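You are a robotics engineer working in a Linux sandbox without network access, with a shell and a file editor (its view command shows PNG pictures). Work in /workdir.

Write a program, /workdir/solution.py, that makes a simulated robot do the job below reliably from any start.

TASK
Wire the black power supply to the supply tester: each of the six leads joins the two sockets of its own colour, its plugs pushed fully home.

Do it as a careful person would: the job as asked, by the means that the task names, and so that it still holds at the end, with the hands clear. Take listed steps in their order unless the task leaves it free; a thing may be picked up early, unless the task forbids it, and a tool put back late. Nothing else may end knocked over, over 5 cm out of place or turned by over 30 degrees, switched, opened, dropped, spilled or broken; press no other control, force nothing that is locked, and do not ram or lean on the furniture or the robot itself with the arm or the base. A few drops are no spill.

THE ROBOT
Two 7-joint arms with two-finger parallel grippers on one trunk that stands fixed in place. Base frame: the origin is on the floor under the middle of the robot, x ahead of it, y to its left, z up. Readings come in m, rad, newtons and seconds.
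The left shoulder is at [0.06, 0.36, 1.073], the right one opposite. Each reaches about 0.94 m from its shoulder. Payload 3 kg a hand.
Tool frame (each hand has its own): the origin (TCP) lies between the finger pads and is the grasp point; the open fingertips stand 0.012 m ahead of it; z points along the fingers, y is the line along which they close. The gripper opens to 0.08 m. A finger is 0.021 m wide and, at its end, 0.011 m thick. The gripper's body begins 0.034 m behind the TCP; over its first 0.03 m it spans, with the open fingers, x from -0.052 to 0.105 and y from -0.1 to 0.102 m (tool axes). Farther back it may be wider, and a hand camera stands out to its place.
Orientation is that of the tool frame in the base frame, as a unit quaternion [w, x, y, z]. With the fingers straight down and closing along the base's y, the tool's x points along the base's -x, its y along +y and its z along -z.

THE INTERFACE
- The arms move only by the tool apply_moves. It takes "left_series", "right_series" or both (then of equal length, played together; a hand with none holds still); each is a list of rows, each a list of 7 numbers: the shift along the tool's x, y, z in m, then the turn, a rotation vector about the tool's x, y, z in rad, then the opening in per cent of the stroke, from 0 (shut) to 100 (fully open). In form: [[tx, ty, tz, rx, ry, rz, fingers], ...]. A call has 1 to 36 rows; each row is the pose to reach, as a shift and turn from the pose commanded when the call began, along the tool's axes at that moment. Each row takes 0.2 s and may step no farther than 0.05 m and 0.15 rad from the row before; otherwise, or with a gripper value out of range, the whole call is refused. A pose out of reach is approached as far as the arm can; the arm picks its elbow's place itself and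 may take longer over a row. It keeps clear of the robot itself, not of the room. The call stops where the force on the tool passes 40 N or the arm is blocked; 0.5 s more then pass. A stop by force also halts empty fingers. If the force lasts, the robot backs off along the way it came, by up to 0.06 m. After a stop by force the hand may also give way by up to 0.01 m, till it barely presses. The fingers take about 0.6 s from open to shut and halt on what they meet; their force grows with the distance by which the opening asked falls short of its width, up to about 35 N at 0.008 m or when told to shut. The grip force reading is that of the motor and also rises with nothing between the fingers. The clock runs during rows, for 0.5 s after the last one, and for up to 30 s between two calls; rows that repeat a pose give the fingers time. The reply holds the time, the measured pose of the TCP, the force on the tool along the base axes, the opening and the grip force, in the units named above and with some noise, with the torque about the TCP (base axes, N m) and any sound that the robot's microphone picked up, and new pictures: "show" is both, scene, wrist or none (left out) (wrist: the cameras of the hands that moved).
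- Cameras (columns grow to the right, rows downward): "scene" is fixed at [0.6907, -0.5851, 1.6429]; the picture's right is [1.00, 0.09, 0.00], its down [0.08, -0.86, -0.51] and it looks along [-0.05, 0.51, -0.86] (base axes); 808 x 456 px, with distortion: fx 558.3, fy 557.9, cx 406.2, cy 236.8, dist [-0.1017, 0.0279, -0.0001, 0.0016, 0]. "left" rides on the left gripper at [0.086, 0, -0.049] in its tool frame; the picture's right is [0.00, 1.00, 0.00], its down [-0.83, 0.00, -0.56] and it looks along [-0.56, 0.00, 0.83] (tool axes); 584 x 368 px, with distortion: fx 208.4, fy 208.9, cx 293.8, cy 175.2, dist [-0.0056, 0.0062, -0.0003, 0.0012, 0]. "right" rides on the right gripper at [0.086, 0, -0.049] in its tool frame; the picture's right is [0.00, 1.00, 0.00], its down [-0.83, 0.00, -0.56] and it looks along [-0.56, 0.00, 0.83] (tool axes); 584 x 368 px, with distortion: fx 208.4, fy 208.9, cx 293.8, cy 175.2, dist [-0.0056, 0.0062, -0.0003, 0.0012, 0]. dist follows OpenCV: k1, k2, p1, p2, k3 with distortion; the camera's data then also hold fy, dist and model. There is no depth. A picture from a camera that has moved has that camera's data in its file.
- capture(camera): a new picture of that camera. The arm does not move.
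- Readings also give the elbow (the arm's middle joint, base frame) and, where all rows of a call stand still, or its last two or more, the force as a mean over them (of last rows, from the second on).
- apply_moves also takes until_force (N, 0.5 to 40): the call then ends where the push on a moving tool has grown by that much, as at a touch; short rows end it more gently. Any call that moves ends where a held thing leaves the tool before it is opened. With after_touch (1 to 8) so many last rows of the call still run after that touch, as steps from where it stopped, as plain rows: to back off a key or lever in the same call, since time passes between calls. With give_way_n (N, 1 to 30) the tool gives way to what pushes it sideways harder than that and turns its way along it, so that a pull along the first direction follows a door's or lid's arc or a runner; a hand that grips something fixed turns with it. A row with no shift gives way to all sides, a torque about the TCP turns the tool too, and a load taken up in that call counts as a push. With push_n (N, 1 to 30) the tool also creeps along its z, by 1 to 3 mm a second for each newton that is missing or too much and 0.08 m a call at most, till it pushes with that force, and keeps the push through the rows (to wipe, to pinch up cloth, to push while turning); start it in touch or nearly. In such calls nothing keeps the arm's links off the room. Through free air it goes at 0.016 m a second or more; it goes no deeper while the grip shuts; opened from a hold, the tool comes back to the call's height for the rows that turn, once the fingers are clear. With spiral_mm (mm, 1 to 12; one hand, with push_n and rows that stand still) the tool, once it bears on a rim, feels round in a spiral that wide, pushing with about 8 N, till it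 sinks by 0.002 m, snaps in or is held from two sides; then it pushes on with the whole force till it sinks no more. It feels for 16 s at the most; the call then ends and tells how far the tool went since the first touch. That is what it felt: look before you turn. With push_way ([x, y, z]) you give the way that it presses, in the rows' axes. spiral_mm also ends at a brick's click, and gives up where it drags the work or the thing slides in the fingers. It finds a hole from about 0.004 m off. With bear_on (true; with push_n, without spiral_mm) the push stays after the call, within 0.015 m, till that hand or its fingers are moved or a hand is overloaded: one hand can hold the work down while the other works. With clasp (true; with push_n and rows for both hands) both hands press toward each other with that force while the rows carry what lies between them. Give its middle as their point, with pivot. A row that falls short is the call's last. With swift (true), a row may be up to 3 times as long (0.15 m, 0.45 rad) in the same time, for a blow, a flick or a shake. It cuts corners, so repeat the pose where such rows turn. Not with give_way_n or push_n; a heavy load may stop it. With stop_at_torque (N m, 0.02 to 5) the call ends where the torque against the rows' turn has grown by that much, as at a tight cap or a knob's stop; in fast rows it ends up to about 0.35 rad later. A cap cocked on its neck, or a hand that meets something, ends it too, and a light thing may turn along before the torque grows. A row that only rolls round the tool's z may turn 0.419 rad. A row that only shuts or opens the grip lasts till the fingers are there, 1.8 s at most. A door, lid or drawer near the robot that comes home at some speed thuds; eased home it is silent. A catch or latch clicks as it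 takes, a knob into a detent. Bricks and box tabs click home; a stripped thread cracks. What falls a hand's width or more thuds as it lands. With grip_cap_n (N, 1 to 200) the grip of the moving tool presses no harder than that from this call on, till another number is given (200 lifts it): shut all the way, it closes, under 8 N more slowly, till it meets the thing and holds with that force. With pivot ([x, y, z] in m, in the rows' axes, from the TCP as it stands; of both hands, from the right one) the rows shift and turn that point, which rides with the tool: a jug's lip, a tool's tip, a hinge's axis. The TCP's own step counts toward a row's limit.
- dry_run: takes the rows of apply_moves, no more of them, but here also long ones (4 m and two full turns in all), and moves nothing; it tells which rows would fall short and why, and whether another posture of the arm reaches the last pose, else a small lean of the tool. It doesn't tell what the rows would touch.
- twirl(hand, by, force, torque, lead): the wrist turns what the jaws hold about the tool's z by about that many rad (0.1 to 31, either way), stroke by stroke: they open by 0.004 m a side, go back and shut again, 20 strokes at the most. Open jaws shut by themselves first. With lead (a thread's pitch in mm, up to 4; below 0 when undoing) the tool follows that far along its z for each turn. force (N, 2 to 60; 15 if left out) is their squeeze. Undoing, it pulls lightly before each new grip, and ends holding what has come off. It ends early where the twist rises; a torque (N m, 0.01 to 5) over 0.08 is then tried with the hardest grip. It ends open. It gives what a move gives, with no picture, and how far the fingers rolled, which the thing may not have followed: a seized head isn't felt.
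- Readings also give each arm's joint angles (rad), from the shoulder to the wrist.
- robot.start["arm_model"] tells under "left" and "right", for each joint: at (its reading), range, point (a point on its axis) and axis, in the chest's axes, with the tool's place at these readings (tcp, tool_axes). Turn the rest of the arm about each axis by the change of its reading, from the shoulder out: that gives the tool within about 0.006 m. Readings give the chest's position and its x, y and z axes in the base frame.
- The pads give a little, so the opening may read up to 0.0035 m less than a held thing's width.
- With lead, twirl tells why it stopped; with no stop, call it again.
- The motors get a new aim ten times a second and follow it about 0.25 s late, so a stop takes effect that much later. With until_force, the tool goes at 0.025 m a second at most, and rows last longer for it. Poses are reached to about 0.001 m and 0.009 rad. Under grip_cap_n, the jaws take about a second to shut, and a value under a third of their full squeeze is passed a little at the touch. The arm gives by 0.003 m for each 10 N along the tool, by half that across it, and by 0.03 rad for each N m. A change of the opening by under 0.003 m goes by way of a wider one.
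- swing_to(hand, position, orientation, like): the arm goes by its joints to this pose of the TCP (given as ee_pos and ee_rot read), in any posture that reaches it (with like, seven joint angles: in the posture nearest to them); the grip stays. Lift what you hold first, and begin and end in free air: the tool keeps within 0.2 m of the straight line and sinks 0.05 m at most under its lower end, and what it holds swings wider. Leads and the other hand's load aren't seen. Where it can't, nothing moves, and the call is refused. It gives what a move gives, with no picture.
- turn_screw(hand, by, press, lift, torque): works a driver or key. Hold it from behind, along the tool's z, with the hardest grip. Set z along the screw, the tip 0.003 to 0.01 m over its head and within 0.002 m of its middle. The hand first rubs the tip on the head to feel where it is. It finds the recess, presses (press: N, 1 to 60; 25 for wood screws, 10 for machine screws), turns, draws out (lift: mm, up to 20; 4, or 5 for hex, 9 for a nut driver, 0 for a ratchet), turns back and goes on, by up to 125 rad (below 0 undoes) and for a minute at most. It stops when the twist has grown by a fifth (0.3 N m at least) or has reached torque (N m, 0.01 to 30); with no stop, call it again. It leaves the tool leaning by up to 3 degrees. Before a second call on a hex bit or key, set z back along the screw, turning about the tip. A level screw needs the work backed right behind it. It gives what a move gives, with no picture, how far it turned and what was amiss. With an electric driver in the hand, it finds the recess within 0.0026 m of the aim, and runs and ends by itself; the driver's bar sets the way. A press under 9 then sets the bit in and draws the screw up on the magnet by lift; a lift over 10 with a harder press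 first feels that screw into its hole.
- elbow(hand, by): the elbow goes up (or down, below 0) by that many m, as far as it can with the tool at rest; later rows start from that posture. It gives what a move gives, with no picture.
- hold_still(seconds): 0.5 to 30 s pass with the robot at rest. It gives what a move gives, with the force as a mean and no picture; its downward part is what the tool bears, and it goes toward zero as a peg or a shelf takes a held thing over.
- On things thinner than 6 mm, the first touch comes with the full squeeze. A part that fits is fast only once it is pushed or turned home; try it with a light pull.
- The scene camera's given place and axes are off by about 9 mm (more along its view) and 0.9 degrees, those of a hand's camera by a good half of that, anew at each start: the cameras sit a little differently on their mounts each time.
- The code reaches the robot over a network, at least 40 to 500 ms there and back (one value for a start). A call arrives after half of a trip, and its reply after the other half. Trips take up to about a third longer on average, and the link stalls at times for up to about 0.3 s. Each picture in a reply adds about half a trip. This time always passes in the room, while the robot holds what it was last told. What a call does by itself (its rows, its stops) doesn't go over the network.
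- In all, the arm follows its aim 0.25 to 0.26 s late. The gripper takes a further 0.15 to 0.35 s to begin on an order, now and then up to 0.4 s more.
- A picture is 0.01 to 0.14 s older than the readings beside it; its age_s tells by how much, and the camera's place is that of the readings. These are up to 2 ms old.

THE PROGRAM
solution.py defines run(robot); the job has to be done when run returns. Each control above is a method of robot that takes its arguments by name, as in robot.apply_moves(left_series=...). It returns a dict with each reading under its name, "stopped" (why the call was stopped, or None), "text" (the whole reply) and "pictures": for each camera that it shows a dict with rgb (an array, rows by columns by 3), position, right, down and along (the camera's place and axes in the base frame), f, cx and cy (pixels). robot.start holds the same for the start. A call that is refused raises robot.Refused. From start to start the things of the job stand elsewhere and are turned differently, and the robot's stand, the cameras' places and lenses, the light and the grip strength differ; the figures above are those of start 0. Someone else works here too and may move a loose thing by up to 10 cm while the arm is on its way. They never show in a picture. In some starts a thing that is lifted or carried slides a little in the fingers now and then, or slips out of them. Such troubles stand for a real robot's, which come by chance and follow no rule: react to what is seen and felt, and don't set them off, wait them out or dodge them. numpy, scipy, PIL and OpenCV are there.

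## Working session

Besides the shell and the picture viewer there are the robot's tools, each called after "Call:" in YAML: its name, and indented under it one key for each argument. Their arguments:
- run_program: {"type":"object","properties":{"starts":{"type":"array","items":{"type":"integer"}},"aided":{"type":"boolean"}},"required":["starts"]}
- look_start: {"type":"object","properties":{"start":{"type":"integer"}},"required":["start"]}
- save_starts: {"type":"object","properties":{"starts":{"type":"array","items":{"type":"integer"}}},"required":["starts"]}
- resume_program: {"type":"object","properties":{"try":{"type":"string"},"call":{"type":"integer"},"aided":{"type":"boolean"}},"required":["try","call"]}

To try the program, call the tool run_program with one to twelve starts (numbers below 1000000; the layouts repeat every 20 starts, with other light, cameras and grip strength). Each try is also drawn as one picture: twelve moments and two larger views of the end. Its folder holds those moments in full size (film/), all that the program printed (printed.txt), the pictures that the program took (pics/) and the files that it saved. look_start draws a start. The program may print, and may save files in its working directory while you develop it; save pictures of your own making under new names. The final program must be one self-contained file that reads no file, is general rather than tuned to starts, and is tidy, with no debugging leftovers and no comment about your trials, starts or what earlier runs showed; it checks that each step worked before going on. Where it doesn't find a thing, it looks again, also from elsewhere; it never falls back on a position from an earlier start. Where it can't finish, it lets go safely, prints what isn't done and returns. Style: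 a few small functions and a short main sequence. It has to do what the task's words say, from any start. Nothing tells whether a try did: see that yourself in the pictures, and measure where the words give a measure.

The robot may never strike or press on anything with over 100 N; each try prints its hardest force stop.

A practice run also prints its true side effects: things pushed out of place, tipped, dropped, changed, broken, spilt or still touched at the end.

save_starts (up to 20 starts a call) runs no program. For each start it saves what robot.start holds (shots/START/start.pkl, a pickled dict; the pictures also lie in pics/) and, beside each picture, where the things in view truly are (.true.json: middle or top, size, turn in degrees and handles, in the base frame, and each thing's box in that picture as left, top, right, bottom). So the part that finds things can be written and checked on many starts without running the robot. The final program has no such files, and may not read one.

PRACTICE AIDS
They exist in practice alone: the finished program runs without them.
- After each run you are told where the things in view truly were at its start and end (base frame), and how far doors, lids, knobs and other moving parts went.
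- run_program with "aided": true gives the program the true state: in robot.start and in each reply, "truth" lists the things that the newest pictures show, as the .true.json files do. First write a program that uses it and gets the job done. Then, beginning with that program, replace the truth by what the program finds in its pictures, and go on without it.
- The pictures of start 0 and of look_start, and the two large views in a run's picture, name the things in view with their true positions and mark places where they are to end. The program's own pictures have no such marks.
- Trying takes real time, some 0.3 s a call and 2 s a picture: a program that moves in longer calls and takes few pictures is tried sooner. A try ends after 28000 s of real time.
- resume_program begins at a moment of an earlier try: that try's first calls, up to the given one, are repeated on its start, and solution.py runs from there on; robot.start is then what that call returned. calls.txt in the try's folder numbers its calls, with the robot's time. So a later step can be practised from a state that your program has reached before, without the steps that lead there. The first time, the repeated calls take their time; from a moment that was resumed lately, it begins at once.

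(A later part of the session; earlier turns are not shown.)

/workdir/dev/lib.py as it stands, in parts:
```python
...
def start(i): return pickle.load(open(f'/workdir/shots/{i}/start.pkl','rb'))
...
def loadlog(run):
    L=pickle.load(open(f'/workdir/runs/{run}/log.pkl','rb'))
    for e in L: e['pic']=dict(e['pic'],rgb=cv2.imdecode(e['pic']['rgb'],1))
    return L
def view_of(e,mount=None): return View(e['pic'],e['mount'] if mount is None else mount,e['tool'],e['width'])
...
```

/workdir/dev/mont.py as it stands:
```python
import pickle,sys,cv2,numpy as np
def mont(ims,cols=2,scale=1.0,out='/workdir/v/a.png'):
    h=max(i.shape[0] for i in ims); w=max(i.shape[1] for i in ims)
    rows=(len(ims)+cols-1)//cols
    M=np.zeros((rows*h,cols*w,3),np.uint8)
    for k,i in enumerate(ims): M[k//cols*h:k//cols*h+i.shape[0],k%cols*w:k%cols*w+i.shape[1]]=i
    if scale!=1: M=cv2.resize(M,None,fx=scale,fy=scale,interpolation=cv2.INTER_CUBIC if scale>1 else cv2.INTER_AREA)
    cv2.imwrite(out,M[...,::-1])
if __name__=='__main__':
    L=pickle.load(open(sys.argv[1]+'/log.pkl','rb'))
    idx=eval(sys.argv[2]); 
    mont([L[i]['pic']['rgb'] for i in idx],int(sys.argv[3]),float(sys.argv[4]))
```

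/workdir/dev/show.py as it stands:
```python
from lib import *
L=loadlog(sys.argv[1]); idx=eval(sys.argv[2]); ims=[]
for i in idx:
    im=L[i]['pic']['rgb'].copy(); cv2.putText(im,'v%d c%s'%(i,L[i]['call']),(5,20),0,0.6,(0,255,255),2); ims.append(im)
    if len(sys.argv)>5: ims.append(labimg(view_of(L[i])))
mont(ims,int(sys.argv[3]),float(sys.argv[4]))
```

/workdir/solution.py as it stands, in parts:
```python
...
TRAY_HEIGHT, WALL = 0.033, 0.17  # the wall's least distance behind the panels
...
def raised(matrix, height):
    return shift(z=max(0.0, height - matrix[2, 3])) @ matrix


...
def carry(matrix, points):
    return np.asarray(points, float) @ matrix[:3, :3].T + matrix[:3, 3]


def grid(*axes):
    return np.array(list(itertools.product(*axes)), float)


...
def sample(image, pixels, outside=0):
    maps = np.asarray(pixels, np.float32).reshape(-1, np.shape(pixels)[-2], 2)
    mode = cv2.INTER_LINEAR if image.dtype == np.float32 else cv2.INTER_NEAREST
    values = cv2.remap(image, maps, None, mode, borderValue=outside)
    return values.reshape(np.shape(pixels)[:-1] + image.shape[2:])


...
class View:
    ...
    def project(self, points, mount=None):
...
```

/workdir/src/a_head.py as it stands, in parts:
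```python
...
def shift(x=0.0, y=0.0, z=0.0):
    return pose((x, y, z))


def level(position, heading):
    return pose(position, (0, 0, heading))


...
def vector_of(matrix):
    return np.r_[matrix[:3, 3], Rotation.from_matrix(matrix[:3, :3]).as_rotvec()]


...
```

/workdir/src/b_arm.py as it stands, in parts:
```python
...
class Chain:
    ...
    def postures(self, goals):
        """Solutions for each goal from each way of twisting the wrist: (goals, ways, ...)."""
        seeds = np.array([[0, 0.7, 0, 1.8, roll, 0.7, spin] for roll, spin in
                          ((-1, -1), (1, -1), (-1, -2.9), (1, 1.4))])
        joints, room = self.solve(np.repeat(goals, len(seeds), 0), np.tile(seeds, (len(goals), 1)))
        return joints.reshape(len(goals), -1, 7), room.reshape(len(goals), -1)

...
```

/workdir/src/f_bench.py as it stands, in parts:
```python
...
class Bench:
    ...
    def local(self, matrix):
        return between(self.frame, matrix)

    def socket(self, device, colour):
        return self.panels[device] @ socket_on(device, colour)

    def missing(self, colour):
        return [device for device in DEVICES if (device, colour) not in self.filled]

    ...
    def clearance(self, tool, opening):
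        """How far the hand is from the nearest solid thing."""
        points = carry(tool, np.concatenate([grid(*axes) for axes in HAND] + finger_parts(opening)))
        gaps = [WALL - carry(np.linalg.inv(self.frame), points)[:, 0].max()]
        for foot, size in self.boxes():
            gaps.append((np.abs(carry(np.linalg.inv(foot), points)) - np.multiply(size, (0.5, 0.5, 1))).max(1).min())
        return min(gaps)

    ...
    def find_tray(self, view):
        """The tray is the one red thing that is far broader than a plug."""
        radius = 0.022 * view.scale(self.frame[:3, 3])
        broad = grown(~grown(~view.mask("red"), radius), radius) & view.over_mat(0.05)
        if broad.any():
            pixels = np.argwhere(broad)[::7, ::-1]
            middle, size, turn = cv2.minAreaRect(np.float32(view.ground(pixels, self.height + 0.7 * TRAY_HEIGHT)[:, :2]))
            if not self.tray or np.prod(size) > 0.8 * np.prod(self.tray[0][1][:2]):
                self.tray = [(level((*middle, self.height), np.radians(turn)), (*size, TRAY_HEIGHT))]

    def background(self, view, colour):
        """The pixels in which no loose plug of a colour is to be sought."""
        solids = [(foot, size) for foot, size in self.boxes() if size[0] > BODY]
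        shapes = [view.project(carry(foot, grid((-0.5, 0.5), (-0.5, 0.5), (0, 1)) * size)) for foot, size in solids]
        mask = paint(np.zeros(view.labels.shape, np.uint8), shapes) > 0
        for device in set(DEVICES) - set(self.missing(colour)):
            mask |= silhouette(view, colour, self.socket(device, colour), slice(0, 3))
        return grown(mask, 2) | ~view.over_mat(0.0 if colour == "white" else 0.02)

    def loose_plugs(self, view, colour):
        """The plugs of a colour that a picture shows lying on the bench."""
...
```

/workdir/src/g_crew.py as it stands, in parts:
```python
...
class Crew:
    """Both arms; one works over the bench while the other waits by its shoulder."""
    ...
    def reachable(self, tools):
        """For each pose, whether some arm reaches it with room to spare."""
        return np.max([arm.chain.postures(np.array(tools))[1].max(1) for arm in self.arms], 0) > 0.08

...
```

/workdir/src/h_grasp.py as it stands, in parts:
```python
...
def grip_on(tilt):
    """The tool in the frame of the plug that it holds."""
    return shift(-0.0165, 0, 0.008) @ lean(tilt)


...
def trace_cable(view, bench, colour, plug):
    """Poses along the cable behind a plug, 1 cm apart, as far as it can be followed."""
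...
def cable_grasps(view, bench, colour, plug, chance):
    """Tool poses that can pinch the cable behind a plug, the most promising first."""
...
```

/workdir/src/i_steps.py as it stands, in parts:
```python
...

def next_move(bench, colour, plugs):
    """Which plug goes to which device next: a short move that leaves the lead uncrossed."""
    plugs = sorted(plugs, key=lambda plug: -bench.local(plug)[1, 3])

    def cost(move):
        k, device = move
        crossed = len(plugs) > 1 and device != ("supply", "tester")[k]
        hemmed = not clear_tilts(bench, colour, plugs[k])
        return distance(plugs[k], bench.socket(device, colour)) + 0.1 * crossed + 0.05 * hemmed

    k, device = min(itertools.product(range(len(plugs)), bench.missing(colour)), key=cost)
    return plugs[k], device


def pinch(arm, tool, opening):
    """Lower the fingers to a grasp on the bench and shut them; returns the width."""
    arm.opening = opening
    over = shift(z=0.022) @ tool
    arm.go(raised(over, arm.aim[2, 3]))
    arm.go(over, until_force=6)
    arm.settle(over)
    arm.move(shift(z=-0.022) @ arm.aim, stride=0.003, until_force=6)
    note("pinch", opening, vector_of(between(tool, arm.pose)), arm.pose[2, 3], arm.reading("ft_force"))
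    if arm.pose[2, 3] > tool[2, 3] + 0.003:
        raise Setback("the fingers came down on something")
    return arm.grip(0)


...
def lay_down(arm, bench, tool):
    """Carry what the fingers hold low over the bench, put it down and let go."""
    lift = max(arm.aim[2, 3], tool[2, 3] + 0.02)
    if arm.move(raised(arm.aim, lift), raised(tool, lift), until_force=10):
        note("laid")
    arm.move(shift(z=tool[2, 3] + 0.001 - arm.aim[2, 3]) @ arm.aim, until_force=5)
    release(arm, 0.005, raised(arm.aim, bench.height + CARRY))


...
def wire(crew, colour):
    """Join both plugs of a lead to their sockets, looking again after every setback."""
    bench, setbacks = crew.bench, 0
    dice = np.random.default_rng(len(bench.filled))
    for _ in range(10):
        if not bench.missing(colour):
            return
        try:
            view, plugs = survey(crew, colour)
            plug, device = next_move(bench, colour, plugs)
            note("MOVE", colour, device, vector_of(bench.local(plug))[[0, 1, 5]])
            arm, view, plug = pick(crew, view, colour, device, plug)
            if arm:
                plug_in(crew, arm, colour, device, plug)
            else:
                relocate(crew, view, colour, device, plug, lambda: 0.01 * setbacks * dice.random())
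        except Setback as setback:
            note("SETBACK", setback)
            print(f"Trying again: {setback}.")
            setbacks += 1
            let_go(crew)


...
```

View /workdir/v/a.png

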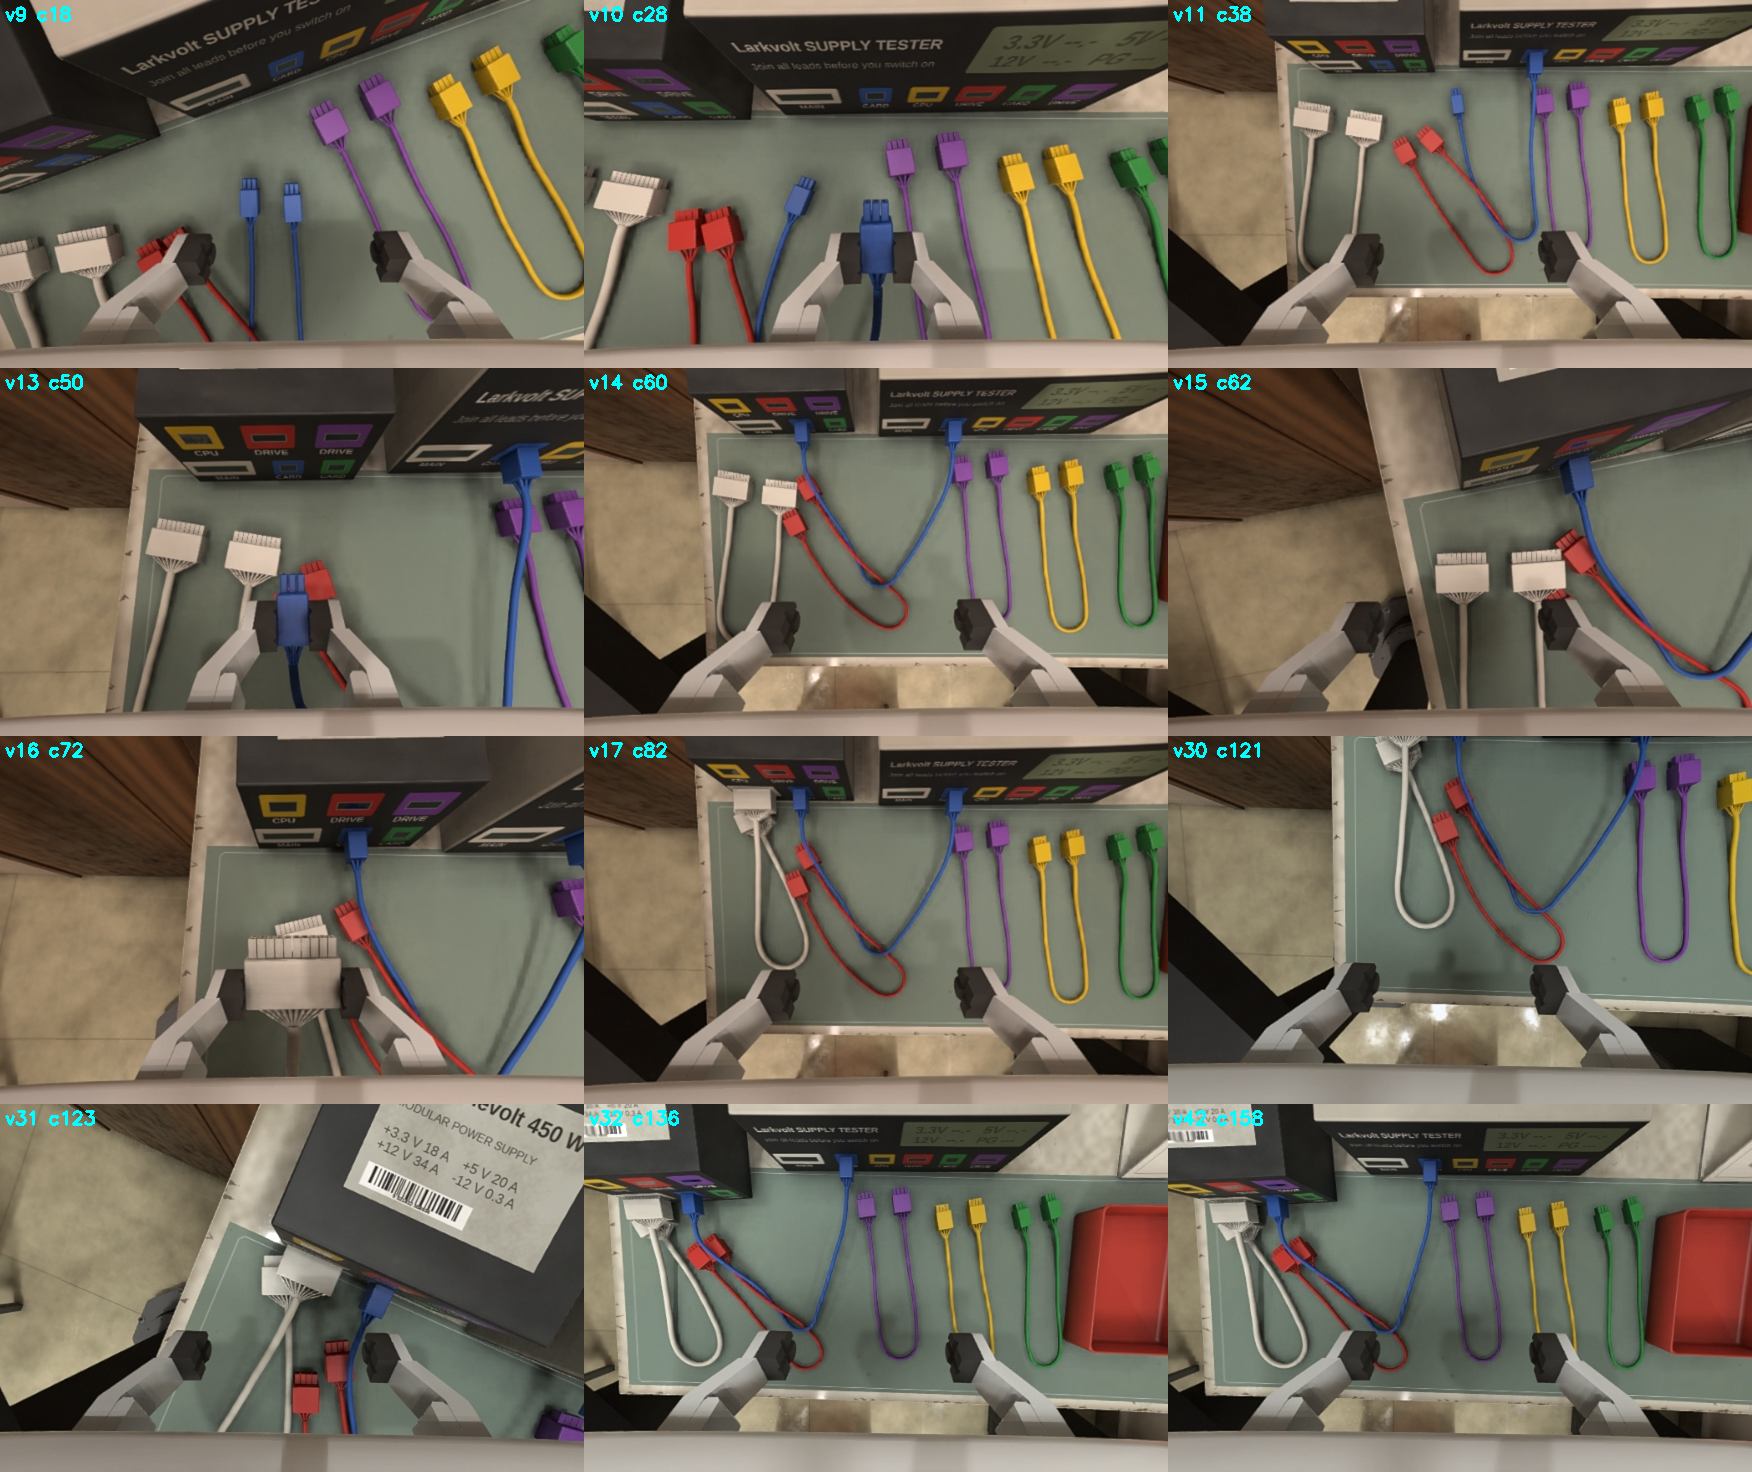

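```bash
cd /workdir; cat >> dev/lib.py <<'E'
class FakeRobot:
    def __init__(s,i): s.start=start(i%20)
def fake_crew(i,tester,supply,filled=()):
    c=Crew(FakeRobot(i)); c.bench.panels=dict(tester=level(tester[:3],tester[3]),supply=level(supply[:3],supply[3])); c.bench.filled=set(filled); return c
np.set_printoptions(suppress=True,linewidth=200,precision=3)
E
cat > dev/t10.py <<'E'
from lib import *
L=loadlog('006_start0'); v=view_of(L[42])
c=fake_crew(0,[0.7863,-0.0741,0.7409,0.8057],[0.6107,0.1062,0.7409,0.7863]); b=c.bench
b.find_tray(v); print(vector_of(b.local(b.tray[0][0])),b.tray[0][1])
for p in b.loose_plugs(v,'green'):
    tr=trace_cable(v,b,'green',p); print(len(tr))
    for t in (30,35,40):
        g=p@grip_on(t); print(t,b.clearance(g,0.026),c.arms[1].chain.postures(np.array([g,shift(z=0.08)@g]))[1].max(1))
    T=cable_grasps(v,b,'green',p,lambda:0); print(len(T), c.reachable(T).sum() if T else 0)
E
python3 dev/t10.py; grep track runs/006_start0/notes.txt | head -20;  grep travel runs/006_start0/notes.txt | sed -n '1,40p' | cut -c1-100
```

```text
[-0.144 -0.293  0.     0.     0.     0.073] (0.19350959360599518, 0.13054746389389038, 0.033)
plug green 0.80744296 0.9642857142857143 [-0.05  -0.172  0.007 -0.073 -0.019  0.281] 
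plug green 0.5520196 0.8192771084337349 [-0.039 -0.209  0.007 -0.024 -0.024  0.303] 
16
30 0.0018180571289055925 [0.462 0.446]
35 0.001337096911671748 [0.495 0.537]
40 -0.002012107798328583 [0.501 0.631]
145 134
16
30 -0.014055136271329122 [-1.     0.152]
35 -0.01947480518442865 [-1.     0.251]
40 -0.024879444637654874 [-1.    0.31]
0 0
[16 37 v8] track supply 110 [-0.0003 -0.     -0.0012]
[16 37 v8] track tester 101 [-0.0004  0.0001 -0.    ]
[28 66 v10] track tester 101 [ 0.0002 -0.0004 -0.0009]
[38 90 v11] track supply 109 [ 0.0005 -0.0001  0.0015]
[38 90 v11] track tester 90 [ 0.0013  0.0008 -0.0041]
[50 121 v13] track supply 107 [ 0.0001 -0.0001  0.0004]
[60 148 v14] track supply 99 [ 0.0004 -0.0011  0.012 ]
[60 148 v14] track tester 92 [-0.      0.0002 -0.001 ]
[72 178 v16] track supply 95 [ 0.0001 -0.0002  0.0007]
[82 202 v17] track supply 90 [-0.0004  0.0014 -0.0328]
[82 202 v17] track tester 92 [ 0.0001 -0.0002  0.0002]
[102 258 v23] track supply 82 [-0.0001 -0.0009 -0.0006]
[102 258 v23] track tester 90 [ 0.     -0.0005  0.0007]
[104 263 v24] track supply 0 [ 0. -0.  0.]
[104 263 v24] track tester 0 [0. 0. 0.]
[108 274 v25] track supply 0 [ 0. -0.  0.]
[108 274 v25] track tester 0 [0. 0. 0.]
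[112 284 v26] track supply 0 [ 0. -0.  0.]
[112 284 v26] track tester 0 [0. 0. 0.]
[115 289 v27] track supply 82 [0.     0.0005 0.001 ]
[5 11 v2] travel left True 0.0037 [ 0.7  0.4  0.1  2.1 -1.3  0.9 -0.9]
[7 15 v3] travel left False 0.0021 [ 0.8  1.   0.1  1.1 -0.8  1.6 -0.8]
[9 19 v4] travel left False 0.0048 [ 0.9  0.8  0.1  1.6 -1.1  1.3 -0.8]
[11 22 v5] travel left False 0.0015 [ 0.8  0.5  0.2  1.9 -0.9  1.2 -0.8]
[13 26 v6] travel left False 0.0035 [ 0.6  0.5  0.3  1.8 -0.6  1.1 -1.1]
[15 36 v7] travel left False 0.0024 [ 0.7  0.6  0.2  1.7 -0.7  1.1 -1.1]
[17 41 v8] travel left False 0.003 [ 0.6  0.8  0.2  1.5 -0.9  0.8 -1.3]
[37 88 v10] travel left False 0.0022 [ 0.7  0.6  0.2  1.6 -0.7  1.1 -1.1]
[39 94 v11] travel left False 0.0015 [ 0.7  0.8  0.1  1.5 -0.9  1.1 -1. ]
[59 147 v13] travel left False 0.0017 [ 0.7  0.6  0.2  1.6 -0.7  1.1 -1.1]
[61 153 v14] travel left False 0.0015 [ 0.5  0.3  0.1  2.4 -1.2  0.6 -0.9]
[81 201 v16] travel left False 0.003 [ 0.6  0.6  0.3  1.6 -0.7  1.1 -1.1]
[87 216 v17] travel right True 0.0016 [-0.2  0.5  0.6  2.1 -2.6  0.2 -0.8]
[91 227 v18] travel right True 0.0025 [0.2 0.5 0.  2.1 1.4 0.6 0.9]
[93 231 v19] travel right False 0.0018 [0.3 0.5 0.1 2.1 2.3 0.5 0.4]
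[95 235 v20] travel right False 0.0016 [0.3 0.2 0.2 2.3 2.  0.2 0.9]
[99 246 v21] travel right True 0.0003 [-0.9  0.5  1.2  2.3 -0.6  0.3 -3.2]
[101 257 v22] travel right False 0.0004 [-0.8  0.6  1.1  2.2 -0.7  0.2 -3.3]
[103 262 v23] travel right False 0.0016 [-1.   0.8  1.1  2.1 -0.8  0.3 -3.5]
[107 273 v24] travel right True 0.0014 [ 0.1  0.2  0.3  2.4 -2.1 -0.2 -1.5]
[111 283 v25] travel right True 0.0023 [-0.6  0.5  1.   2.1 -0.5  0.3 -3.2]
[114 288 v26] travel right False 0.0019 [-0.8  0.6  1.   2.2 -0.6  0.2 -3.4]
[116 293 v27] travel right False 0.0033 [-0.6  0.4  1.   2.4 -0.6  0.1 -3.1]
[118 298 v28] travel right False 0.0034 [-1.   0.8  1.1  2.1 -0.8  0.3 -3.4]
[120 303 v29] travel right False 0.0032 [ 0.   0.1  0.4  2.7 -0.8 -0.2 -2.7]
[122 310 v30] travel right False 0.0006 [ 0.   0.8  0.6  2.  -0.9  0.1 -3. ]
[135 338 v31] travel right False 0.0022 [-0.9  0.6  1.1  2.2 -0.7  0.3 -3.3]
[137 343 v32] travel right False 0.0026 [-0.7  0.4  1.1  2.4 -0.7  0.1 -3. ]
[139 348 v33] travel right False 0.0035 [-1.1  0.8  1.1  2.1 -0.8  0.4 -3.4]
[141 354 v34] travel right False 0.0034 [ 0.1  0.1  0.3  2.7 -0.8 -0.2 -2.7]
[143 359 v35] travel right False 0.0018 [-0.7  0.6  1.1  2.1 -0.8  0.4 -3. ]
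[146 364 v36] travel right False 0.0022 [-0.9  0.7  1.1  2.2 -0.8  0.3 -3.2]
[148 369 v37] travel right False 0.0016 [-0.7  0.4  1.1  2.4 -0.8  0.1 -2.9]
[150 374 v38] travel right False 0.0008 [-1.   0.8  1.1  2.1 -0.8  0.3 -3.4]
[152 380 v39] travel right False 0.002 [ 0.1  0.1  0.3  2.7 -0.8 -0.2 -2.7]
[154 385 v40] travel right False 0.0043 [-0.7  0.6  1.1  2.1 -0.7  0.4 -3.1]
[157 391 v41] travel right False 0.0021 [-0.9  0.6  1.1  2.2 -0.8  0.3 -3.2]
[160 398 v42] travel right False 0.0025 [-0.9  0.6  1.1  2.2 -0.8  0.3 -3.2]
[163 407 v43] travel right False 0.0016 [-0.9  0.6  1.1  2.2 -0.8  0.3 -3.2]
[166 414 v44] travel right False 0.0018 [-0.9  0.6  1.1  2.2 -0.8  0.3 -3.2]
```

```bash
cd /workdir; python3 - <<'E'
p='/workdir/src/f_bench.py'; s=open(p).read()
a=s.index("        if broad.any():"); b=s.index("    def background")
s=s[:a]+'''        spots = carry(self.frame, grid(np.arange(-0.3, 0.1, 0.004), np.arange(-0.5, 0.5, 0.004), (0,)))
        hits = [sample(broad.astype(np.uint8), view.project(spots + (0, 0, z))) > 0 for z in (0.005, TRAY_HEIGHT)]
        if np.all(hits, 0).sum() > 100:
            middle, size, turn = cv2.minAreaRect(np.float32(spots[np.all(hits, 0), :2]))
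            if not self.tray or np.prod(size) > 0.7 * np.prod(self.tray[0][1][:2]):
                self.tray = [(level((*middle, self.height), np.radians(turn)), (*np.add(size, 0.006), TRAY_HEIGHT))]

'''+s[b:]
open(p,'w').write(s)
p='/workdir/src/i_steps.py'; s=open(p).read()
a=s.index("def next_move"); b=s.index("def pinch")
s=s[:a]+'''def next_move(bench, colour, plugs):
    """Which plug goes to which device next: the move that spreads the springy lead the most."""
    plugs = sorted(plugs, key=lambda plug: -bench.local(plug)[1, 3])

    def spread(device):
        left = device == "supply"
        return (bench.local(bench.socket(device, colour))[1, 3] - bench.local(plugs[left - 1])[1, 3]) * (2 * left - 1)

    device = max(bench.missing(colour), key=spread)
    return plugs[(device == "supply") - 1], device


'''+s[b:]
s=s.replace("raised(tool, lift), until_force=10)","raised(tool, lift), until_force=3)")
open(p,'w').write(s)
E
python3 dev/t10.py; dev/mk; sed -i 's/for _ in range(10):/for _ in range(5):/' solution.py
```

```text
[-0.142 -0.298  0.     0.     0.     0.   ] (np.float64(0.18600003695487977), np.float64(0.10600000894069672), 0.033)
plug green 0.80744296 0.9642857142857143 [-0.05  -0.172  0.007 -0.073 -0.019  0.281] 
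plug green 0.7889355 0.7831325301204819 [-0.039 -0.209  0.007 -0.026 -0.014  0.289] 
16
30 0.004071013482227284 [0.462 0.446]
35 0.001337096911671748 [0.495 0.537]
40 -0.002012107798328583 [0.501 0.631]
205 194
16
30 -0.010813044926554882 [-1.     0.182]
35 -0.010831324849818635 [-1.     0.274]
40 -0.010715006374198977 [-0.045  0.331]
0 0
```

Call:
run_program:
  starts: [0,5,13,8]
  aided: true

```text
start 0: the program ran to its end; ended at 1058 s after 407 calls; force stops 2, the hardest at 40 N; side effects: none; picture: runs/007_start0/film.png
truly, at the start (base frame, m): white lead middle [0.411, 0.011, 0.744]; white plug middle [0.492, 0.112, 0.747], turned -54.0 degrees; white plug middle [0.533, 0.056, 0.747], turned -54.0 degrees; red lead middle [0.492, -0.114, 0.745]; red plug middle [0.549, -0.003, 0.747], turned -36.0 degrees; red plug middle [0.57, -0.021, 0.748], turned -29.0 degrees; blue lead middle [0.533, -0.125, 0.745]; blue plug middle [0.636, -0.053, 0.747], turned -64.0 degrees; blue plug middle [0.648, -0.089, 0.747], turned -61.0 degrees; purple lead middle [0.671, -0.201, 0.743]; purple plug middle [0.725, -0.088, 0.747], turned -36.0 degrees; purple plug middle [0.763, -0.116, 0.747], turned -36.0 degrees; yellow lead middle [0.739, -0.285, 0.743]; yellow plug middle [0.789, -0.171, 0.747], turned -34.0 degrees; yellow plug middle [0.826, -0.195, 0.747], turned -34.0 degrees; green lead middle [0.817, -0.351, 0.743]
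truly, at the end (base frame, m): white lead middle [0.41, 0.014, 0.744]; white plug middle [0.492, 0.113, 0.747], turned -54.0 degrees; white plug middle [0.519, 0.075, 0.747], turned -45.0 degrees; red lead middle [0.64, -0.088, 0.771]; red plug middle [0.609, 0.079, 0.806], turned -38.0 degrees; red plug middle [0.797, -0.104, 0.777], turned -44.0 degrees; blue lead middle [0.731, -0.119, 0.775]; blue plug middle [0.71, -0.018, 0.771], turned -13.0 degrees; blue plug middle [0.737, -0.045, 0.776], turned -43.0 degrees; purple lead middle [0.664, -0.199, 0.743]; purple plug middle [0.724, -0.088, 0.747], turned -37.0 degrees; purple plug middle [0.742, -0.106, 0.747], turned -28.0 degrees; yellow lead middle [0.661, -0.137, 0.753]; yellow plug middle [0.666, 0.008, 0.747], turned -33.0 degrees; yellow plug middle [0.768, -0.076, 0.776], turned -39.0 degrees; green lead middle [0.745, -0.27, 0.743]
Trying again: the fingers came down on something.
Trying again: the fingers missed the white cable.
Trying again: the fingers came down on something.
Trying again: the fingers came down on something.
Trying again: the fingers came down on something.
Trying again: the fingers came down on something.
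Trying again: the fingers came down on something.
Trying again: the fingers came down on something.
Trying again: the fingers came down on something.
Trying again: no loose purple plug is to be seen.
Trying again: no loose purple plug is to be seen.
Trying again: no loose purple plug is to be seen.
Trying again: no loose purple plug is to be seen.
Trying again: no loose purple plug is to be seen.
[('supply', 'blue'), ('supply', 'red'), ('supply', 'yellow'), ('tester', 'blue'), ('tester', 'red'), ('tester', 'yellow')]

start 5: the program ran to its end; ended at 843 s after 369 calls; force stops 0; side effects: none; picture: runs/007_start5/film.png
truly, at the start (base frame, m): white lead middle [0.365, -0.036, 0.744]; white plug middle [0.451, 0.062, 0.747], turned -57.0 degrees; white plug middle [0.489, 0.004, 0.747], turned -57.0 degrees; red lead middle [0.408, -0.164, 0.743]; red plug middle [0.5, -0.079, 0.747], turned -58.0 degrees; red plug middle [0.525, -0.119, 0.747], turned -58.0 degrees; blue lead middle [0.527, -0.223, 0.743]; blue plug middle [0.59, -0.117, 0.747], turned -40.0 degrees; blue plug middle [0.621, -0.142, 0.747], turned -40.0 degrees; purple lead middle [0.591, -0.288, 0.745]; purple plug middle [0.648, -0.173, 0.747], turned -36.0 degrees; purple plug middle [0.681, -0.207, 0.747], turned -36.0 degrees; yellow lead middle [0.61, -0.353, 0.745]; yellow plug middle [0.7, -0.273, 0.748], turned -59.0 degrees; yellow plug middle [0.726, -0.301, 0.747], turned -57.0 degrees; green lead middle [0.685, -0.466, 0.743]
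truly, at the end (base frame, m): white lead middle [0.633, -0.164, 0.765]; white plug middle [0.57, -0.038, 0.747], turned 16.0 degrees; white plug middle [0.573, -0.102, 0.754], turned 63.0 degrees; red lead middle [0.553, -0.143, 0.767]; red plug middle [0.528, 0.027, 0.806], turned -41.0 degrees; red plug middle [0.712, -0.172, 0.776], turned -49.0 degrees; blue lead middle [0.603, -0.138, 0.762]; blue plug middle [0.611, -0.014, 0.752], turned -70.0 degrees; blue plug middle [0.734, -0.195, 0.749], turned 152.0 degrees; purple lead middle [0.575, -0.239, 0.745]; purple plug middle [0.668, -0.139, 0.747], turned -44.0 degrees; purple plug middle [0.661, -0.176, 0.747], turned -32.0 degrees; yellow lead middle [0.566, -0.214, 0.75]; yellow plug middle [0.55, -0.078, 0.747], turned -27.0 degrees; yellow plug middle [0.685, -0.141, 0.776], turned -44.0 degrees; green lead middle [0.685, -0.466, 0.743]
Trying again: the left arm was stopped: stopped in row 2 (left hand): the force on the tool changed by as much as was asked; the commanded pose now lies on the row's line, as far along as the tool got.
Trying again: the left arm was stopped: stopped in row 2 (left hand): the force on the tool changed by as much as was asked; the commanded pose now lies on the row's line, as far along as the tool got.
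Trying again: the left arm was stopped: stopped in row 2 (left hand): the force on the tool changed by as much as was asked; the commanded pose now lies on the row's line, as far along as the tool got.
Trying again: the left arm was stopped: stopped in row 2 (left hand): the force on the tool changed by as much as was asked; the commanded pose now lies on the row's line, as far along as the tool got.
Trying again: the fingers came down on something.
Trying again: the fingers came down on something.
Trying again: the fingers came down on something.
Trying again: the fingers came down on something.
Trying again: the fingers came down on something.
Trying again: no loose purple plug is to be seen.
Trying again: no loose purple plug is to be seen.
Trying again: no loose purple plug is to be seen.
Trying again: no loose purple plug is to be seen.
Trying again: no loose purple plug is to be seen.
[('supply', 'blue'), ('supply', 'red'), ('supply', 'white'), ('supply', 'yellow'), ('tester', 'red'), ('tester', 'white'), ('tester', 'yellow')]

start 13: the program ran to its end; ended at 1024 s after 460 calls; force stops 0; side effects: none; picture: runs/007_start13/film.png
truly, at the start (base frame, m): white lead middle [0.364, 0.126, 0.744]; white plug middle [0.288, 0.23, 0.747], turned 21.0 degrees; white plug middle [0.352, 0.255, 0.747], turned 21.0 degrees; red lead middle [0.41, 0.223, 0.743]; red plug middle [0.375, 0.347, 0.747], turned -5.0 degrees; red plug middle [0.422, 0.342, 0.747], turned -5.0 degrees; blue lead middle [0.513, 0.212, 0.743]; blue plug middle [0.473, 0.329, 0.747], turned 11.0 degrees; blue plug middle [0.512, 0.336, 0.747], turned 10.0 degrees; purple lead middle [0.587, 0.186, 0.743]; purple plug middle [0.581, 0.312, 0.747], turned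 -9.0 degrees; purple plug middle [0.628, 0.304, 0.747], turned -9.0 degrees; yellow lead middle [0.694, 0.179, 0.743]; yellow plug middle [0.673, 0.302, 0.747], turned -1.0 degrees; yellow plug middle [0.717, 0.301, 0.747], turned -1.0 degrees; green lead middle [0.833, 0.272, 0.743]
truly, at the end (base frame, m): white lead middle [0.396, 0.271, 0.754]; white plug middle [0.314, 0.393, 0.766], turned 1.0 degrees; white plug middle [0.486, 0.388, 0.774], turned -8.0 degrees; red lead middle [0.541, 0.256, 0.76]; red plug middle [0.421, 0.349, 0.75], turned 16.0 degrees; red plug middle [0.629, 0.386, 0.776], turned -1.0 degrees; blue lead middle [0.457, 0.278, 0.753]; blue plug middle [0.371, 0.393, 0.766], turned 4.0 degrees; blue plug middle [0.545, 0.391, 0.776], turned -3.0 degrees; purple lead middle [0.525, 0.172, 0.745]; purple plug middle [0.586, 0.283, 0.748], turned -27.0 degrees; purple plug middle [0.558, 0.283, 0.747], turned -16.0 degrees; yellow lead middle [0.423, 0.249, 0.766]; yellow plug middle [0.311, 0.393, 0.806], turned 2.0 degrees; yellow plug middle [0.616, 0.25, 0.748], turned -63.0 degrees; green lead middle [0.421, 0.256, 0.756]
Trying again: the fingers came down on something.
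Trying again: the fingers came down on something.
Trying again: the fingers came down on something.
Trying again: the fingers came down on something.
Trying again: the fingers came down on something.
Trying again: the fingers came down on something.
Trying again: the fingers came down on something.
[('supply', 'blue'), ('supply', 'green'), ('supply', 'white'), ('supply', 'yellow'), ('tester', 'blue'), ('tester', 'red'), ('tester', 'white')]

start 8: the program ran to its end; ended at 939 s after 381 calls; force stops 0; side effects: none; picture: runs/007_start8/film.png
truly, at the start (base frame, m): white lead middle [0.367, -0.067, 0.744]; white plug middle [0.425, 0.048, 0.747], turned -42.0 degrees; white plug middle [0.476, 0.002, 0.747], turned -42.0 degrees; red lead middle [0.488, -0.192, 0.747]; red plug middle [0.494, -0.072, 0.747], turned -17.0 degrees; red plug middle [0.53, -0.071, 0.748], turned -10.0 degrees; blue lead middle [0.525, -0.19, 0.743]; blue plug middle [0.601, -0.092, 0.747], turned -47.0 degrees; blue plug middle [0.626, -0.12, 0.747], turned -44.0 degrees; purple lead middle [0.566, -0.261, 0.743]; purple plug middle [0.647, -0.163, 0.747], turned -51.0 degrees; purple plug middle [0.674, -0.202, 0.747], turned -51.0 degrees; yellow lead middle [0.661, -0.355, 0.743]; yellow plug middle [0.726, -0.249, 0.747], turned -41.0 degrees; yellow plug middle [0.758, -0.278, 0.747], turned -41.0 degrees; green lead middle [0.708, -0.475, 0.743]
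truly, at the end (base frame, m): white lead middle [0.52, -0.146, 0.754]; white plug middle [0.513, 0.001, 0.748], turned -10.0 degrees; white plug middle [0.622, -0.069, 0.774], turned -42.0 degrees; red lead middle [0.549, -0.167, 0.755]; red plug middle [0.524, -0.036, 0.747], turned -26.0 degrees; red plug middle [0.722, -0.167, 0.776], turned -46.0 degrees; blue lead middle [0.533, -0.134, 0.757]; blue plug middle [0.529, 0.024, 0.765], turned -39.0 degrees; blue plug middle [0.663, -0.108, 0.776], turned -44.0 degrees; purple lead middle [0.551, -0.239, 0.743]; purple plug middle [0.647, -0.163, 0.747], turned -62.0 degrees; purple plug middle [0.669, -0.194, 0.747], turned -62.0 degrees; yellow lead middle [0.532, -0.111, 0.778]; yellow plug middle [0.487, 0.065, 0.806], turned -35.0 degrees; yellow plug middle [0.693, -0.137, 0.776], turned -45.0 degrees; green lead middle [0.708, -0.475, 0.743]
Trying again: the fingers came down on something.
Trying again: the fingers came down on something.
Trying again: the fingers came down on something.
Trying again: the fingers came down on something.
Trying again: the fingers came down on something.
Trying again: the fingers came down on something.
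Trying again: the fingers came down on something.
Trying again: the red lead offers no hold.
Trying again: the red lead offers no hold.
Trying again: the red lead offers no hold.
Trying again: the purple lead offers no hold.
Trying again: the purple lead offers no hold.
Trying again: the purple plug is not where it was.
Trying again: the purple plug is not where it was.
Trying again: the purple plug is not where it was.
[('supply', 'blue'), ('supply', 'yellow'), ('tester', 'blue'), ('tester', 'red'), ('tester', 'white'), ('tester', 'yellow')]
```

```bash
cd /workdir; cat > dev/n <<'E'
#!/bin/bash
# dev/n run from to
grep -v "\] track\|\] travel\|apply_moves snap\|\] ready" /workdir/runs/$1/notes.txt | sed 's/  */ /g' | cut -c1-${4:-150} | sed -n "${2:-1},${3:-200}p"
E
chmod +x dev/n; dev/n 007_start0 1 125
```

```text
[14 28 v7] mount left 5 [ 0.0009 0.0052 -0.0074 0.0058 0.0055 0.0147] 0.1667 [array([ 0.7848, -0.0751, 0.7413, 0.8096]), array([0.5996, 0.0968, 0.7413
[16 40 v8] plug blue 0.8842 0.9231 [-0.075 0.1188 0.0073 -0.0679 0.0303 -0.3684] err [-0.2 0.3 1.5] -1 tilt 90
[16 40 v8] plug blue 0.8703 0.8571 [-0.0921 0.0853 0.0072 -0.0822 -0.0048 -0.3345] err [ 0.5 -0.2 1.5] -2 tilt 90
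[16 40 v8] MOVE blue supply [-0.075 0.1188 -0.3692]
[18 45 v9] plug blue 0.88 0.8132 [-0.0927 0.086 0.007 -0.0899 -0.0393 -0.2279] err [-0.3 0.3 1.3] 4 tilt 90
[18 45 v9] plug blue 0.8685 0.9688 [-0.0762 0.119 0.0066 -0.0397 -0.0817 -0.3629] err [-1.4 0. 0.9] -0 tilt 90
[24 58 v9] pinch 0.03 [-0. 0.0015 -0.0002 0.0006 -0.0004 0.0028] 0.7569 [0.2 0.6 1. ]
[25 60 v9] width 0.0149 0.016 30
[28 71 v10] sight [-0.3 0.3 -0.4] 0.0145
[28 71 v10] hold 0.6667 [ 0.4 -0.5 -1. ] [ 0. -4.1 -0.6] err [-1.3 0.5 2.8] 1 tilt 103
[34 89 v10] pushed True [ 0.0128 0.0017 -0.0001 0.0024 0.0159 -0.0282] [-1.6 1.1 0.2]
[38 97 v11] plug blue 0.9192 0.978 [-0.0741 0.0677 0.0073 -0.0611 0.0123 -0.8317] err [ 0.3 -0.1 1.6] -1 tilt 90
[38 97 v11] MOVE blue tester [-0.0741 0.0677 -0.8316]
[40 102 v12] plug blue 0.934 0.9468 [-0.075 0.0688 0.0066 -0.0537 -0.0837 -0.7991] err [-1.1 0.1 0.9] 1 tilt 90
[46 115 v12] pinch 0.03 [ 0.0013 0.0007 0.0001 0.0026 -0.0016 -0.0039] 0.7573 [ 0.5 -0.9 0.3]
[47 117 v12] width 0.0146 0.016 30
[50 125 v13] sight [ 0.3 -0.4 -0.6] 0.0146
[50 125 v13] hold 0.8182 [ 1.1 -0.6 -1.5] [-0.1 -3.7 -1.1] err [-1.8 -0.1 3.2] 1 tilt 102
[56 141 v13] pushed True [-0.0009 0.0006 0.0002 0.0014 0.022 -0.0024] [-1.4 0.9 -0.3]
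[60 150 v14] plug white 0.8862 0.8571 [-0.0554 0.3376 0.0075 -0.0281 -0.0266 -0.191 ] err [ 0.6 -0.4 1.8] -1 tilt 90
[60 150 v14] plug white 0.8531 0.6696 [-0.067 0.2711 0.0074 -0.0056 -0.0259 -0.1606] err [ 0.3 -0.7 1.7] 1 tilt 90
[60 150 v14] MOVE white tester [-0.067 0.2711 -0.1606]
[62 155 v15] plug white 0.9376 0.9764 [-0.0678 0.2711 0.0069 -0.0059 -0.0349 -0.1692] err [-0.4 -0.9 1.1] 0 tilt 90
[62 155 v15] plug white 0.8379 0.7565 [-0.056 0.3393 0.0061 -0.1295 -0.0225 -0.1703] err [-0.2 1.2 0.4] 0 tilt 90
[62 155 v15] relocate 60 150
[63 160 v15] cable [-0.1425 0.2838 0.0147 -0.0221 -0.2612 -0.1682] to [-0.1 0.32 0.0075 -0. -0. -0. ]
[70 174 v16] apply_moves None stopped in row 7 (left hand): the force on the tool changed by as much as was asked; the commanded pose now li []
[70 174 v16] pinch 0.024 [ 0.0024 0.0005 -0.0065 -0.0033 -0.001 -0.0022] 0.7629 [ 0. -0.2 0.2]
[70 174 v16] SETBACK the fingers came down on something
[73 179 v17] plug white 0.8736 0.9358 [-0.055 0.3395 0.0074 -0.1562 0.0061 -0.1934] err [0.7 1.2 1.7] -1 tilt 90
[73 179 v17] plug white 0.8589 0.6957 [-0.0658 0.273 0.0071 -0.0543 -0.0303 -0.1439] err [-0.1 0.5 1.4] -0 tilt 90
[73 179 v17] MOVE white tester [-0.0658 0.273 -0.1431]
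[75 185 v18] plug white 0.9166 0.9688 [-0.067 0.2727 0.0069 -0.0027 -0.0611 -0.1479] err [-1.2 -0. 1.2] -0 tilt 90
[75 185 v18] plug white 0.8513 0.7364 [-0.0562 0.3393 0.0063 -0.0905 -0.0558 -0.1766] err [-0.4 0.9 0.6] 0 tilt 90
[75 185 v18] relocate 60 150
[76 191 v18] cable [-0.142 0.2839 0.0171 -0.0387 -0.5226 -0.1446] to [-0.08 0.3 0.0075 -0. 0. 0.5236]
[83 204 v19] apply_moves None stopped in row 8 (left hand): the force on the tool changed by as much as was asked; the commanded pose now li []
[83 204 v19] pinch 0.024 [ 0.0005 0.0008 -0.0022 -0.0048 -0.0057 0.0038] 0.7606 [-0.8 0.1 1.2]
[84 207 v19] width 0.0
[84 207 v19] SETBACK the fingers missed the white cable
[85 208 v19] apply_moves None stopped in row 1 (left hand): the held thing left the tool; the commanded pose is now the measured one []
[86 210 v19] apply_moves None stopped in row 1 (left hand): the force on the tool changed by as much as was asked; the commanded pose now li []
[90 217 v20] plug white 0.877 0.7807 [-0.0644 0.2805 0.007 -0.0936 -0.0574 -0.1241] err [0.7 0.5 1.3] -1 tilt 90
[90 217 v20] plug white 0.8751 0.8421 [-0.0546 0.3397 0.0074 -0.1638 -0.0422 -0.2027] err [0.8 1.5 1.7] -1 tilt 90
[90 217 v20] MOVE white tester [-0.0644 0.2805 -0.1214]
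[92 222 v21] plug white 0.9387 0.9609 [-0.0657 0.2797 0.0069 -0.0015 -0.0431 -0.1124] err [-0.4 -0.5 1.2] -0 tilt 90
[92 222 v21] plug white 0.8884 0.807 [-0.0559 0.3396 0.0055 -0.0784 -0.0358 -0.1772] err [-0.5 1.1 -0.3] 0 tilt 90
[98 235 v21] apply_moves None stopped in row 7 (left hand): the force on the tool changed by as much as was asked; the commanded pose now li []
[98 235 v21] pinch 0.051 [ 0.0044 0.0015 -0.0075 -0.0006 -0.0017 -0.0047] 0.7655 [-0.3 0. 1.1]
[98 235 v21] SETBACK the fingers came down on something
[101 241 v22] plug white 0.8877 0.7364 [-0.0645 0.2801 0.0072 -0.0679 -0.0614 -0.1267] err [0.9 0.1 1.5] -1 tilt 90
[101 241 v22] plug white 0.8516 0.8091 [-0.0549 0.339 0.0074 -0.1307 -0.015 -0.1939] err [0.8 0.8 1.6] -1 tilt 90
[101 241 v22] MOVE white tester [-0.0645 0.2801 -0.1247]
[103 246 v23] plug white 0.9315 0.9385 [-0.0663 0.2798 0.0068 -0.0152 -0.0739 -0.1103] err [-0.8 -0.3 1.1] -0 tilt 90
[103 246 v23] plug white 0.9124 0.8729 [-0.0565 0.3395 0.0053 0.0018 -0.1136 -0.2 ] err [-0.9 1. -0.4] -1 tilt 90
[109 260 v23] apply_moves None stopped in row 8 (left hand): the force on the tool changed by as much as was asked; the commanded pose now li []
[109 260 v23] pinch 0.051 [ 0.0048 -0.0016 -0.0049 -0.0051 -0.0023 0.0027] 0.7634 [0.1 0.1 0.5]
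[109 260 v23] SETBACK the fingers came down on something
[112 265 v24] plug white 0.892 0.7281 [-0.0647 0.2802 0.0072 -0.0572 -0.042 -0.1132] err [1. 0.1 1.4] -0 tilt 90
[112 265 v24] plug white 0.8123 0.9123 [-0.0546 0.3412 0.0073 -0.1838 -0.0355 -0.1966] err [0.4 2.1 1.6] -1 tilt 90
[112 265 v24] MOVE white tester [-0.0647 0.2802 -0.112 ]
[114 271 v25] plug white 0.9429 0.9535 [-0.0662 0.2801 0.0068 -0.0057 -0.0763 -0.1068] err [-0.5 -0.2 1. ] 0 tilt 90
[114 271 v25] plug white 0.8716 0.7438 [-0.0563 0.3408 0.0058 -0.0933 -0.0585 -0.1695] err [-1.1 1.3 0.1] 0 tilt 90
[120 284 v25] apply_moves None stopped in row 7 (left hand): the force on the tool changed by as much as was asked; the commanded pose now li []
[120 284 v25] pinch 0.051 [ 0.0037 -0.0001 -0.0059 -0.0052 -0. -0.002 ] 0.7637 [-0.1 0.2 1. ]
[120 284 v25] SETBACK the fingers came down on something
[123 290 v26] plug green 0.7928 0.7093 [-0.0397 -0.2087 0.0071 0.0614 -0.0232 0.3111] 
[123 290 v26] plug green 0.7637 0.7529 [-0.0507 -0.1707 0.0072 0.0389 -0.0273 0.3047] 
[123 290 v26] MOVE green supply [-0.0507 -0.1707 0.3042]
[141 336 v31] mount right 5 [ 0.0051 0.0047 -0.0109 -0.0011 -0.0075 -0.0059] 0.1719 [array([ 0.7867, -0.0746, 0.7413, 0.8067]), array([0.6098, 0.1074,
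[145 356 v32] plug green 0.8604 0.701 [-0.0516 -0.1714 0.0068 0.0113 -0.0901 0.2701] 
[145 356 v32] plug green 0.8381 0.8817 [-0.0394 -0.209 0.0072 -0.0584 -0.1022 0.3045] 
[148 365 v32] apply_moves None stopped in row 6 (right hand): the force on the tool changed by as much as was asked; the commanded pose now l []
[148 365 v32] pinch 0.03 [ 0.007 0.0017 -0.0116 -0.0049 -0.0067 -0.0046] 0.7703 [0.4 1.3 0.6]
[148 365 v32] SETBACK the fingers came down on something
[151 371 v33] plug green 0.8172 0.7349 [-0.0397 -0.2088 0.0072 -0.0239 -0.0089 0.2661] 
[151 371 v33] plug green 0.809 0.9881 [-0.0507 -0.1712 0.0072 -0.0775 0.0157 0.2552] 
[151 371 v33] MOVE green supply [-0.0507 -0.1712 0.2544]
[151 371 v33] relocate 60 194
[152 380 v33] cable [-0.1041 -0.1869 0.0171 0.0666 -0.5207 0.2485] to [-0.08 -0.17 0.0075 0. 0. -0.5236]
[157 390 v34] apply_moves None stopped in row 8 (right hand): the force on the tool changed by as much as was asked; the commanded pose now l []
[157 390 v34] pinch 0.024 [ 0.0038 -0.0003 -0.0073 -0.0093 -0.0038 -0.0008] 0.7666 [-1. -0.7 2.1]
[157 390 v34] SETBACK the fingers came down on something
[160 397 v35] plug green 0.8075 0.9765 [-0.0509 -0.171 0.0073 -0.0712 0.0047 0.2538] 
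[160 397 v35] plug green 0.8051 0.9643 [-0.04 -0.209 0.0072 -0.04 0.0157 0.253 ] 
[160 397 v35] MOVE green supply [-0.0509 -0.171 0.2534]
[160 397 v35] relocate 60 193
[161 411 v35] cable [-0.1043 -0.1866 0.0171 0.0663 -0.5208 0.2476] to [-0.07 -0.16 0.0075 0. 0. -0.5236]
[168 424 v36] apply_moves None stopped in row 8 (right hand): the force on the tool changed by as much as was asked; the commanded pose now l []
[168 424 v36] pinch 0.024 [ 0.0046 0.0022 -0.0067 -0.0145 -0.0035 -0.0104] 0.7665 [-1. 0.3 2. ]
[168 424 v36] SETBACK the fingers came down on something
[171 431 v37] plug green 0.8121 0.9518 [-0.0504 -0.1713 0.0072 -0.0686 -0.0234 0.2777] 
[171 431 v37] plug green 0.8104 0.8929 [-0.0392 -0.2092 0.0072 -0.0344 0.0054 0.2561] 
[171 431 v37] MOVE green supply [-0.0504 -0.1713 0.2783]
[171 431 v37] relocate 60 194
[174 451 v37] cable [-0.0941 -0.1848 0.0171 -0.0185 -0.5234 -0.0692] to [-0.08 -0.17 0.0075 -0. 0. -0.5236]
[181 465 v38] apply_moves None stopped in row 8 (right hand): the force on the tool changed by as much as was asked; the commanded pose now l []
[181 465 v38] pinch 0.024 [ 0.0035 -0.0005 -0.0061 -0.0118 -0.0016 -0.002 ] 0.7654 [-0.6 -0.1 0.6]
[181 465 v38] SETBACK the fingers came down on something
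[184 471 v39] plug green 0.8025 0.9639 [-0.0509 -0.1709 0.0072 -0.077 0.0128 0.2706] 
[184 471 v39] plug green 0.7939 0.8675 [-0.0396 -0.2088 0.0071 -0.0251 -0.0219 0.2894] 
[184 471 v39] MOVE green supply [-0.0509 -0.1709 0.2699]
[184 471 v39] relocate 60 193
[185 482 v39] cable [-0.1042 -0.1867 0.0147 -0.0218 -0.2612 -0.1655] to [-0.07 -0.16 0.0075 -0. 0. -0.5236]
[192 495 v40] pinch 0.024 [ 0.0002 0.0002 -0.0025 0.0001 -0.0016 0.002 ] 0.7584 [ 0.6 -1. 3.8]
[193 497 v40] width 0.0034
[194 501 v40] laid
[199 511 v41] plug yellow 0.8659 0.8925 [-0.0538 -0.068 0.0071 -0.064 -0.0853 0.1894] err [ 1.5 -2.3 1.4] 1 tilt 90
[199 511 v41] plug yellow 0.8642 0.9785 [-0.0423 -0.1101 0.007 -0.0686 -0.0969 0.1761] err [ 1.9 -2. 1.2] 2 tilt 90
[199 511 v41] MOVE yellow supply [-0.0538 -0.068 0.1924]
[203 525 v42] plug yellow 0.9093 0.9271 [-0.0544 -0.0677 0.0072 0.0236 -0.0701 0.1716] err [ 0.9 -1.9 1.5] 0 tilt 90
[203 525 v42] plug yellow 0.8875 0.9894 [-0.0429 -0.1104 0.0069 -0.1259 -0.0807 0.1676] err [ 1.3 -2.2 1.1] 2 tilt 90
[209 538 v42] pinch 0.034 [-0.0013 0.0008 0.0003 0.0008 0.0015 0.0002] 0.7558 [-0.1 -0.5 0. ]
[210 540 v42] width 0.0188 0.02 35
[213 562 v43] sight [-0.4 -0.7 -0.5] 0.0189
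[213 562 v43] hold 0.9016 [ 0.2 -1.9 -1.2] [-0. -4.1 0.1] err [0.4 0.4 2.6] 0 tilt 96
[219 577 v43] pushed True [-0.0009 0.0017 0.0005 -0.001 0.0308 0.007 ] [-1.2 -1.8 -1.1]
[225 590 v44] plug yellow 0.8881 0.9149 [-0.1036 -0.029 0.0071 -0.0278 -0.0582 -1.2615] err [2.8 1.2 0.3] -0 tilt 86
[225 590 v44] MOVE yellow tester [-0.1036 -0.029 -1.2622]
[225 590 v44] relocate 60 232
[228 608 v44] cable [-0.129 0.0422 0.0147 -0.1538 -0.2309 -1.1679] to [-0.1 -0.05 0.0075 0. 0. -0.5236]
[235 621 v45] pinch 0.024 [-0.0014 -0.0015 0.0003 -0.0013 -0.0006 0.0071] 0.7553 [-0.4 0.2 -0.2]
[236 623 v45] width 0.0036
[237 628 v45] laid
[238 630 v45] apply_moves None stopped in row 1 (right hand): the force on the tool changed by as much as was asked; the commanded pose now l []
```

```bash
cd /workdir; python3 dev/show.py 007_start0 "[14,15,16,21,32,34,40,41,44]" 3 1
```

```text
(no output)
```

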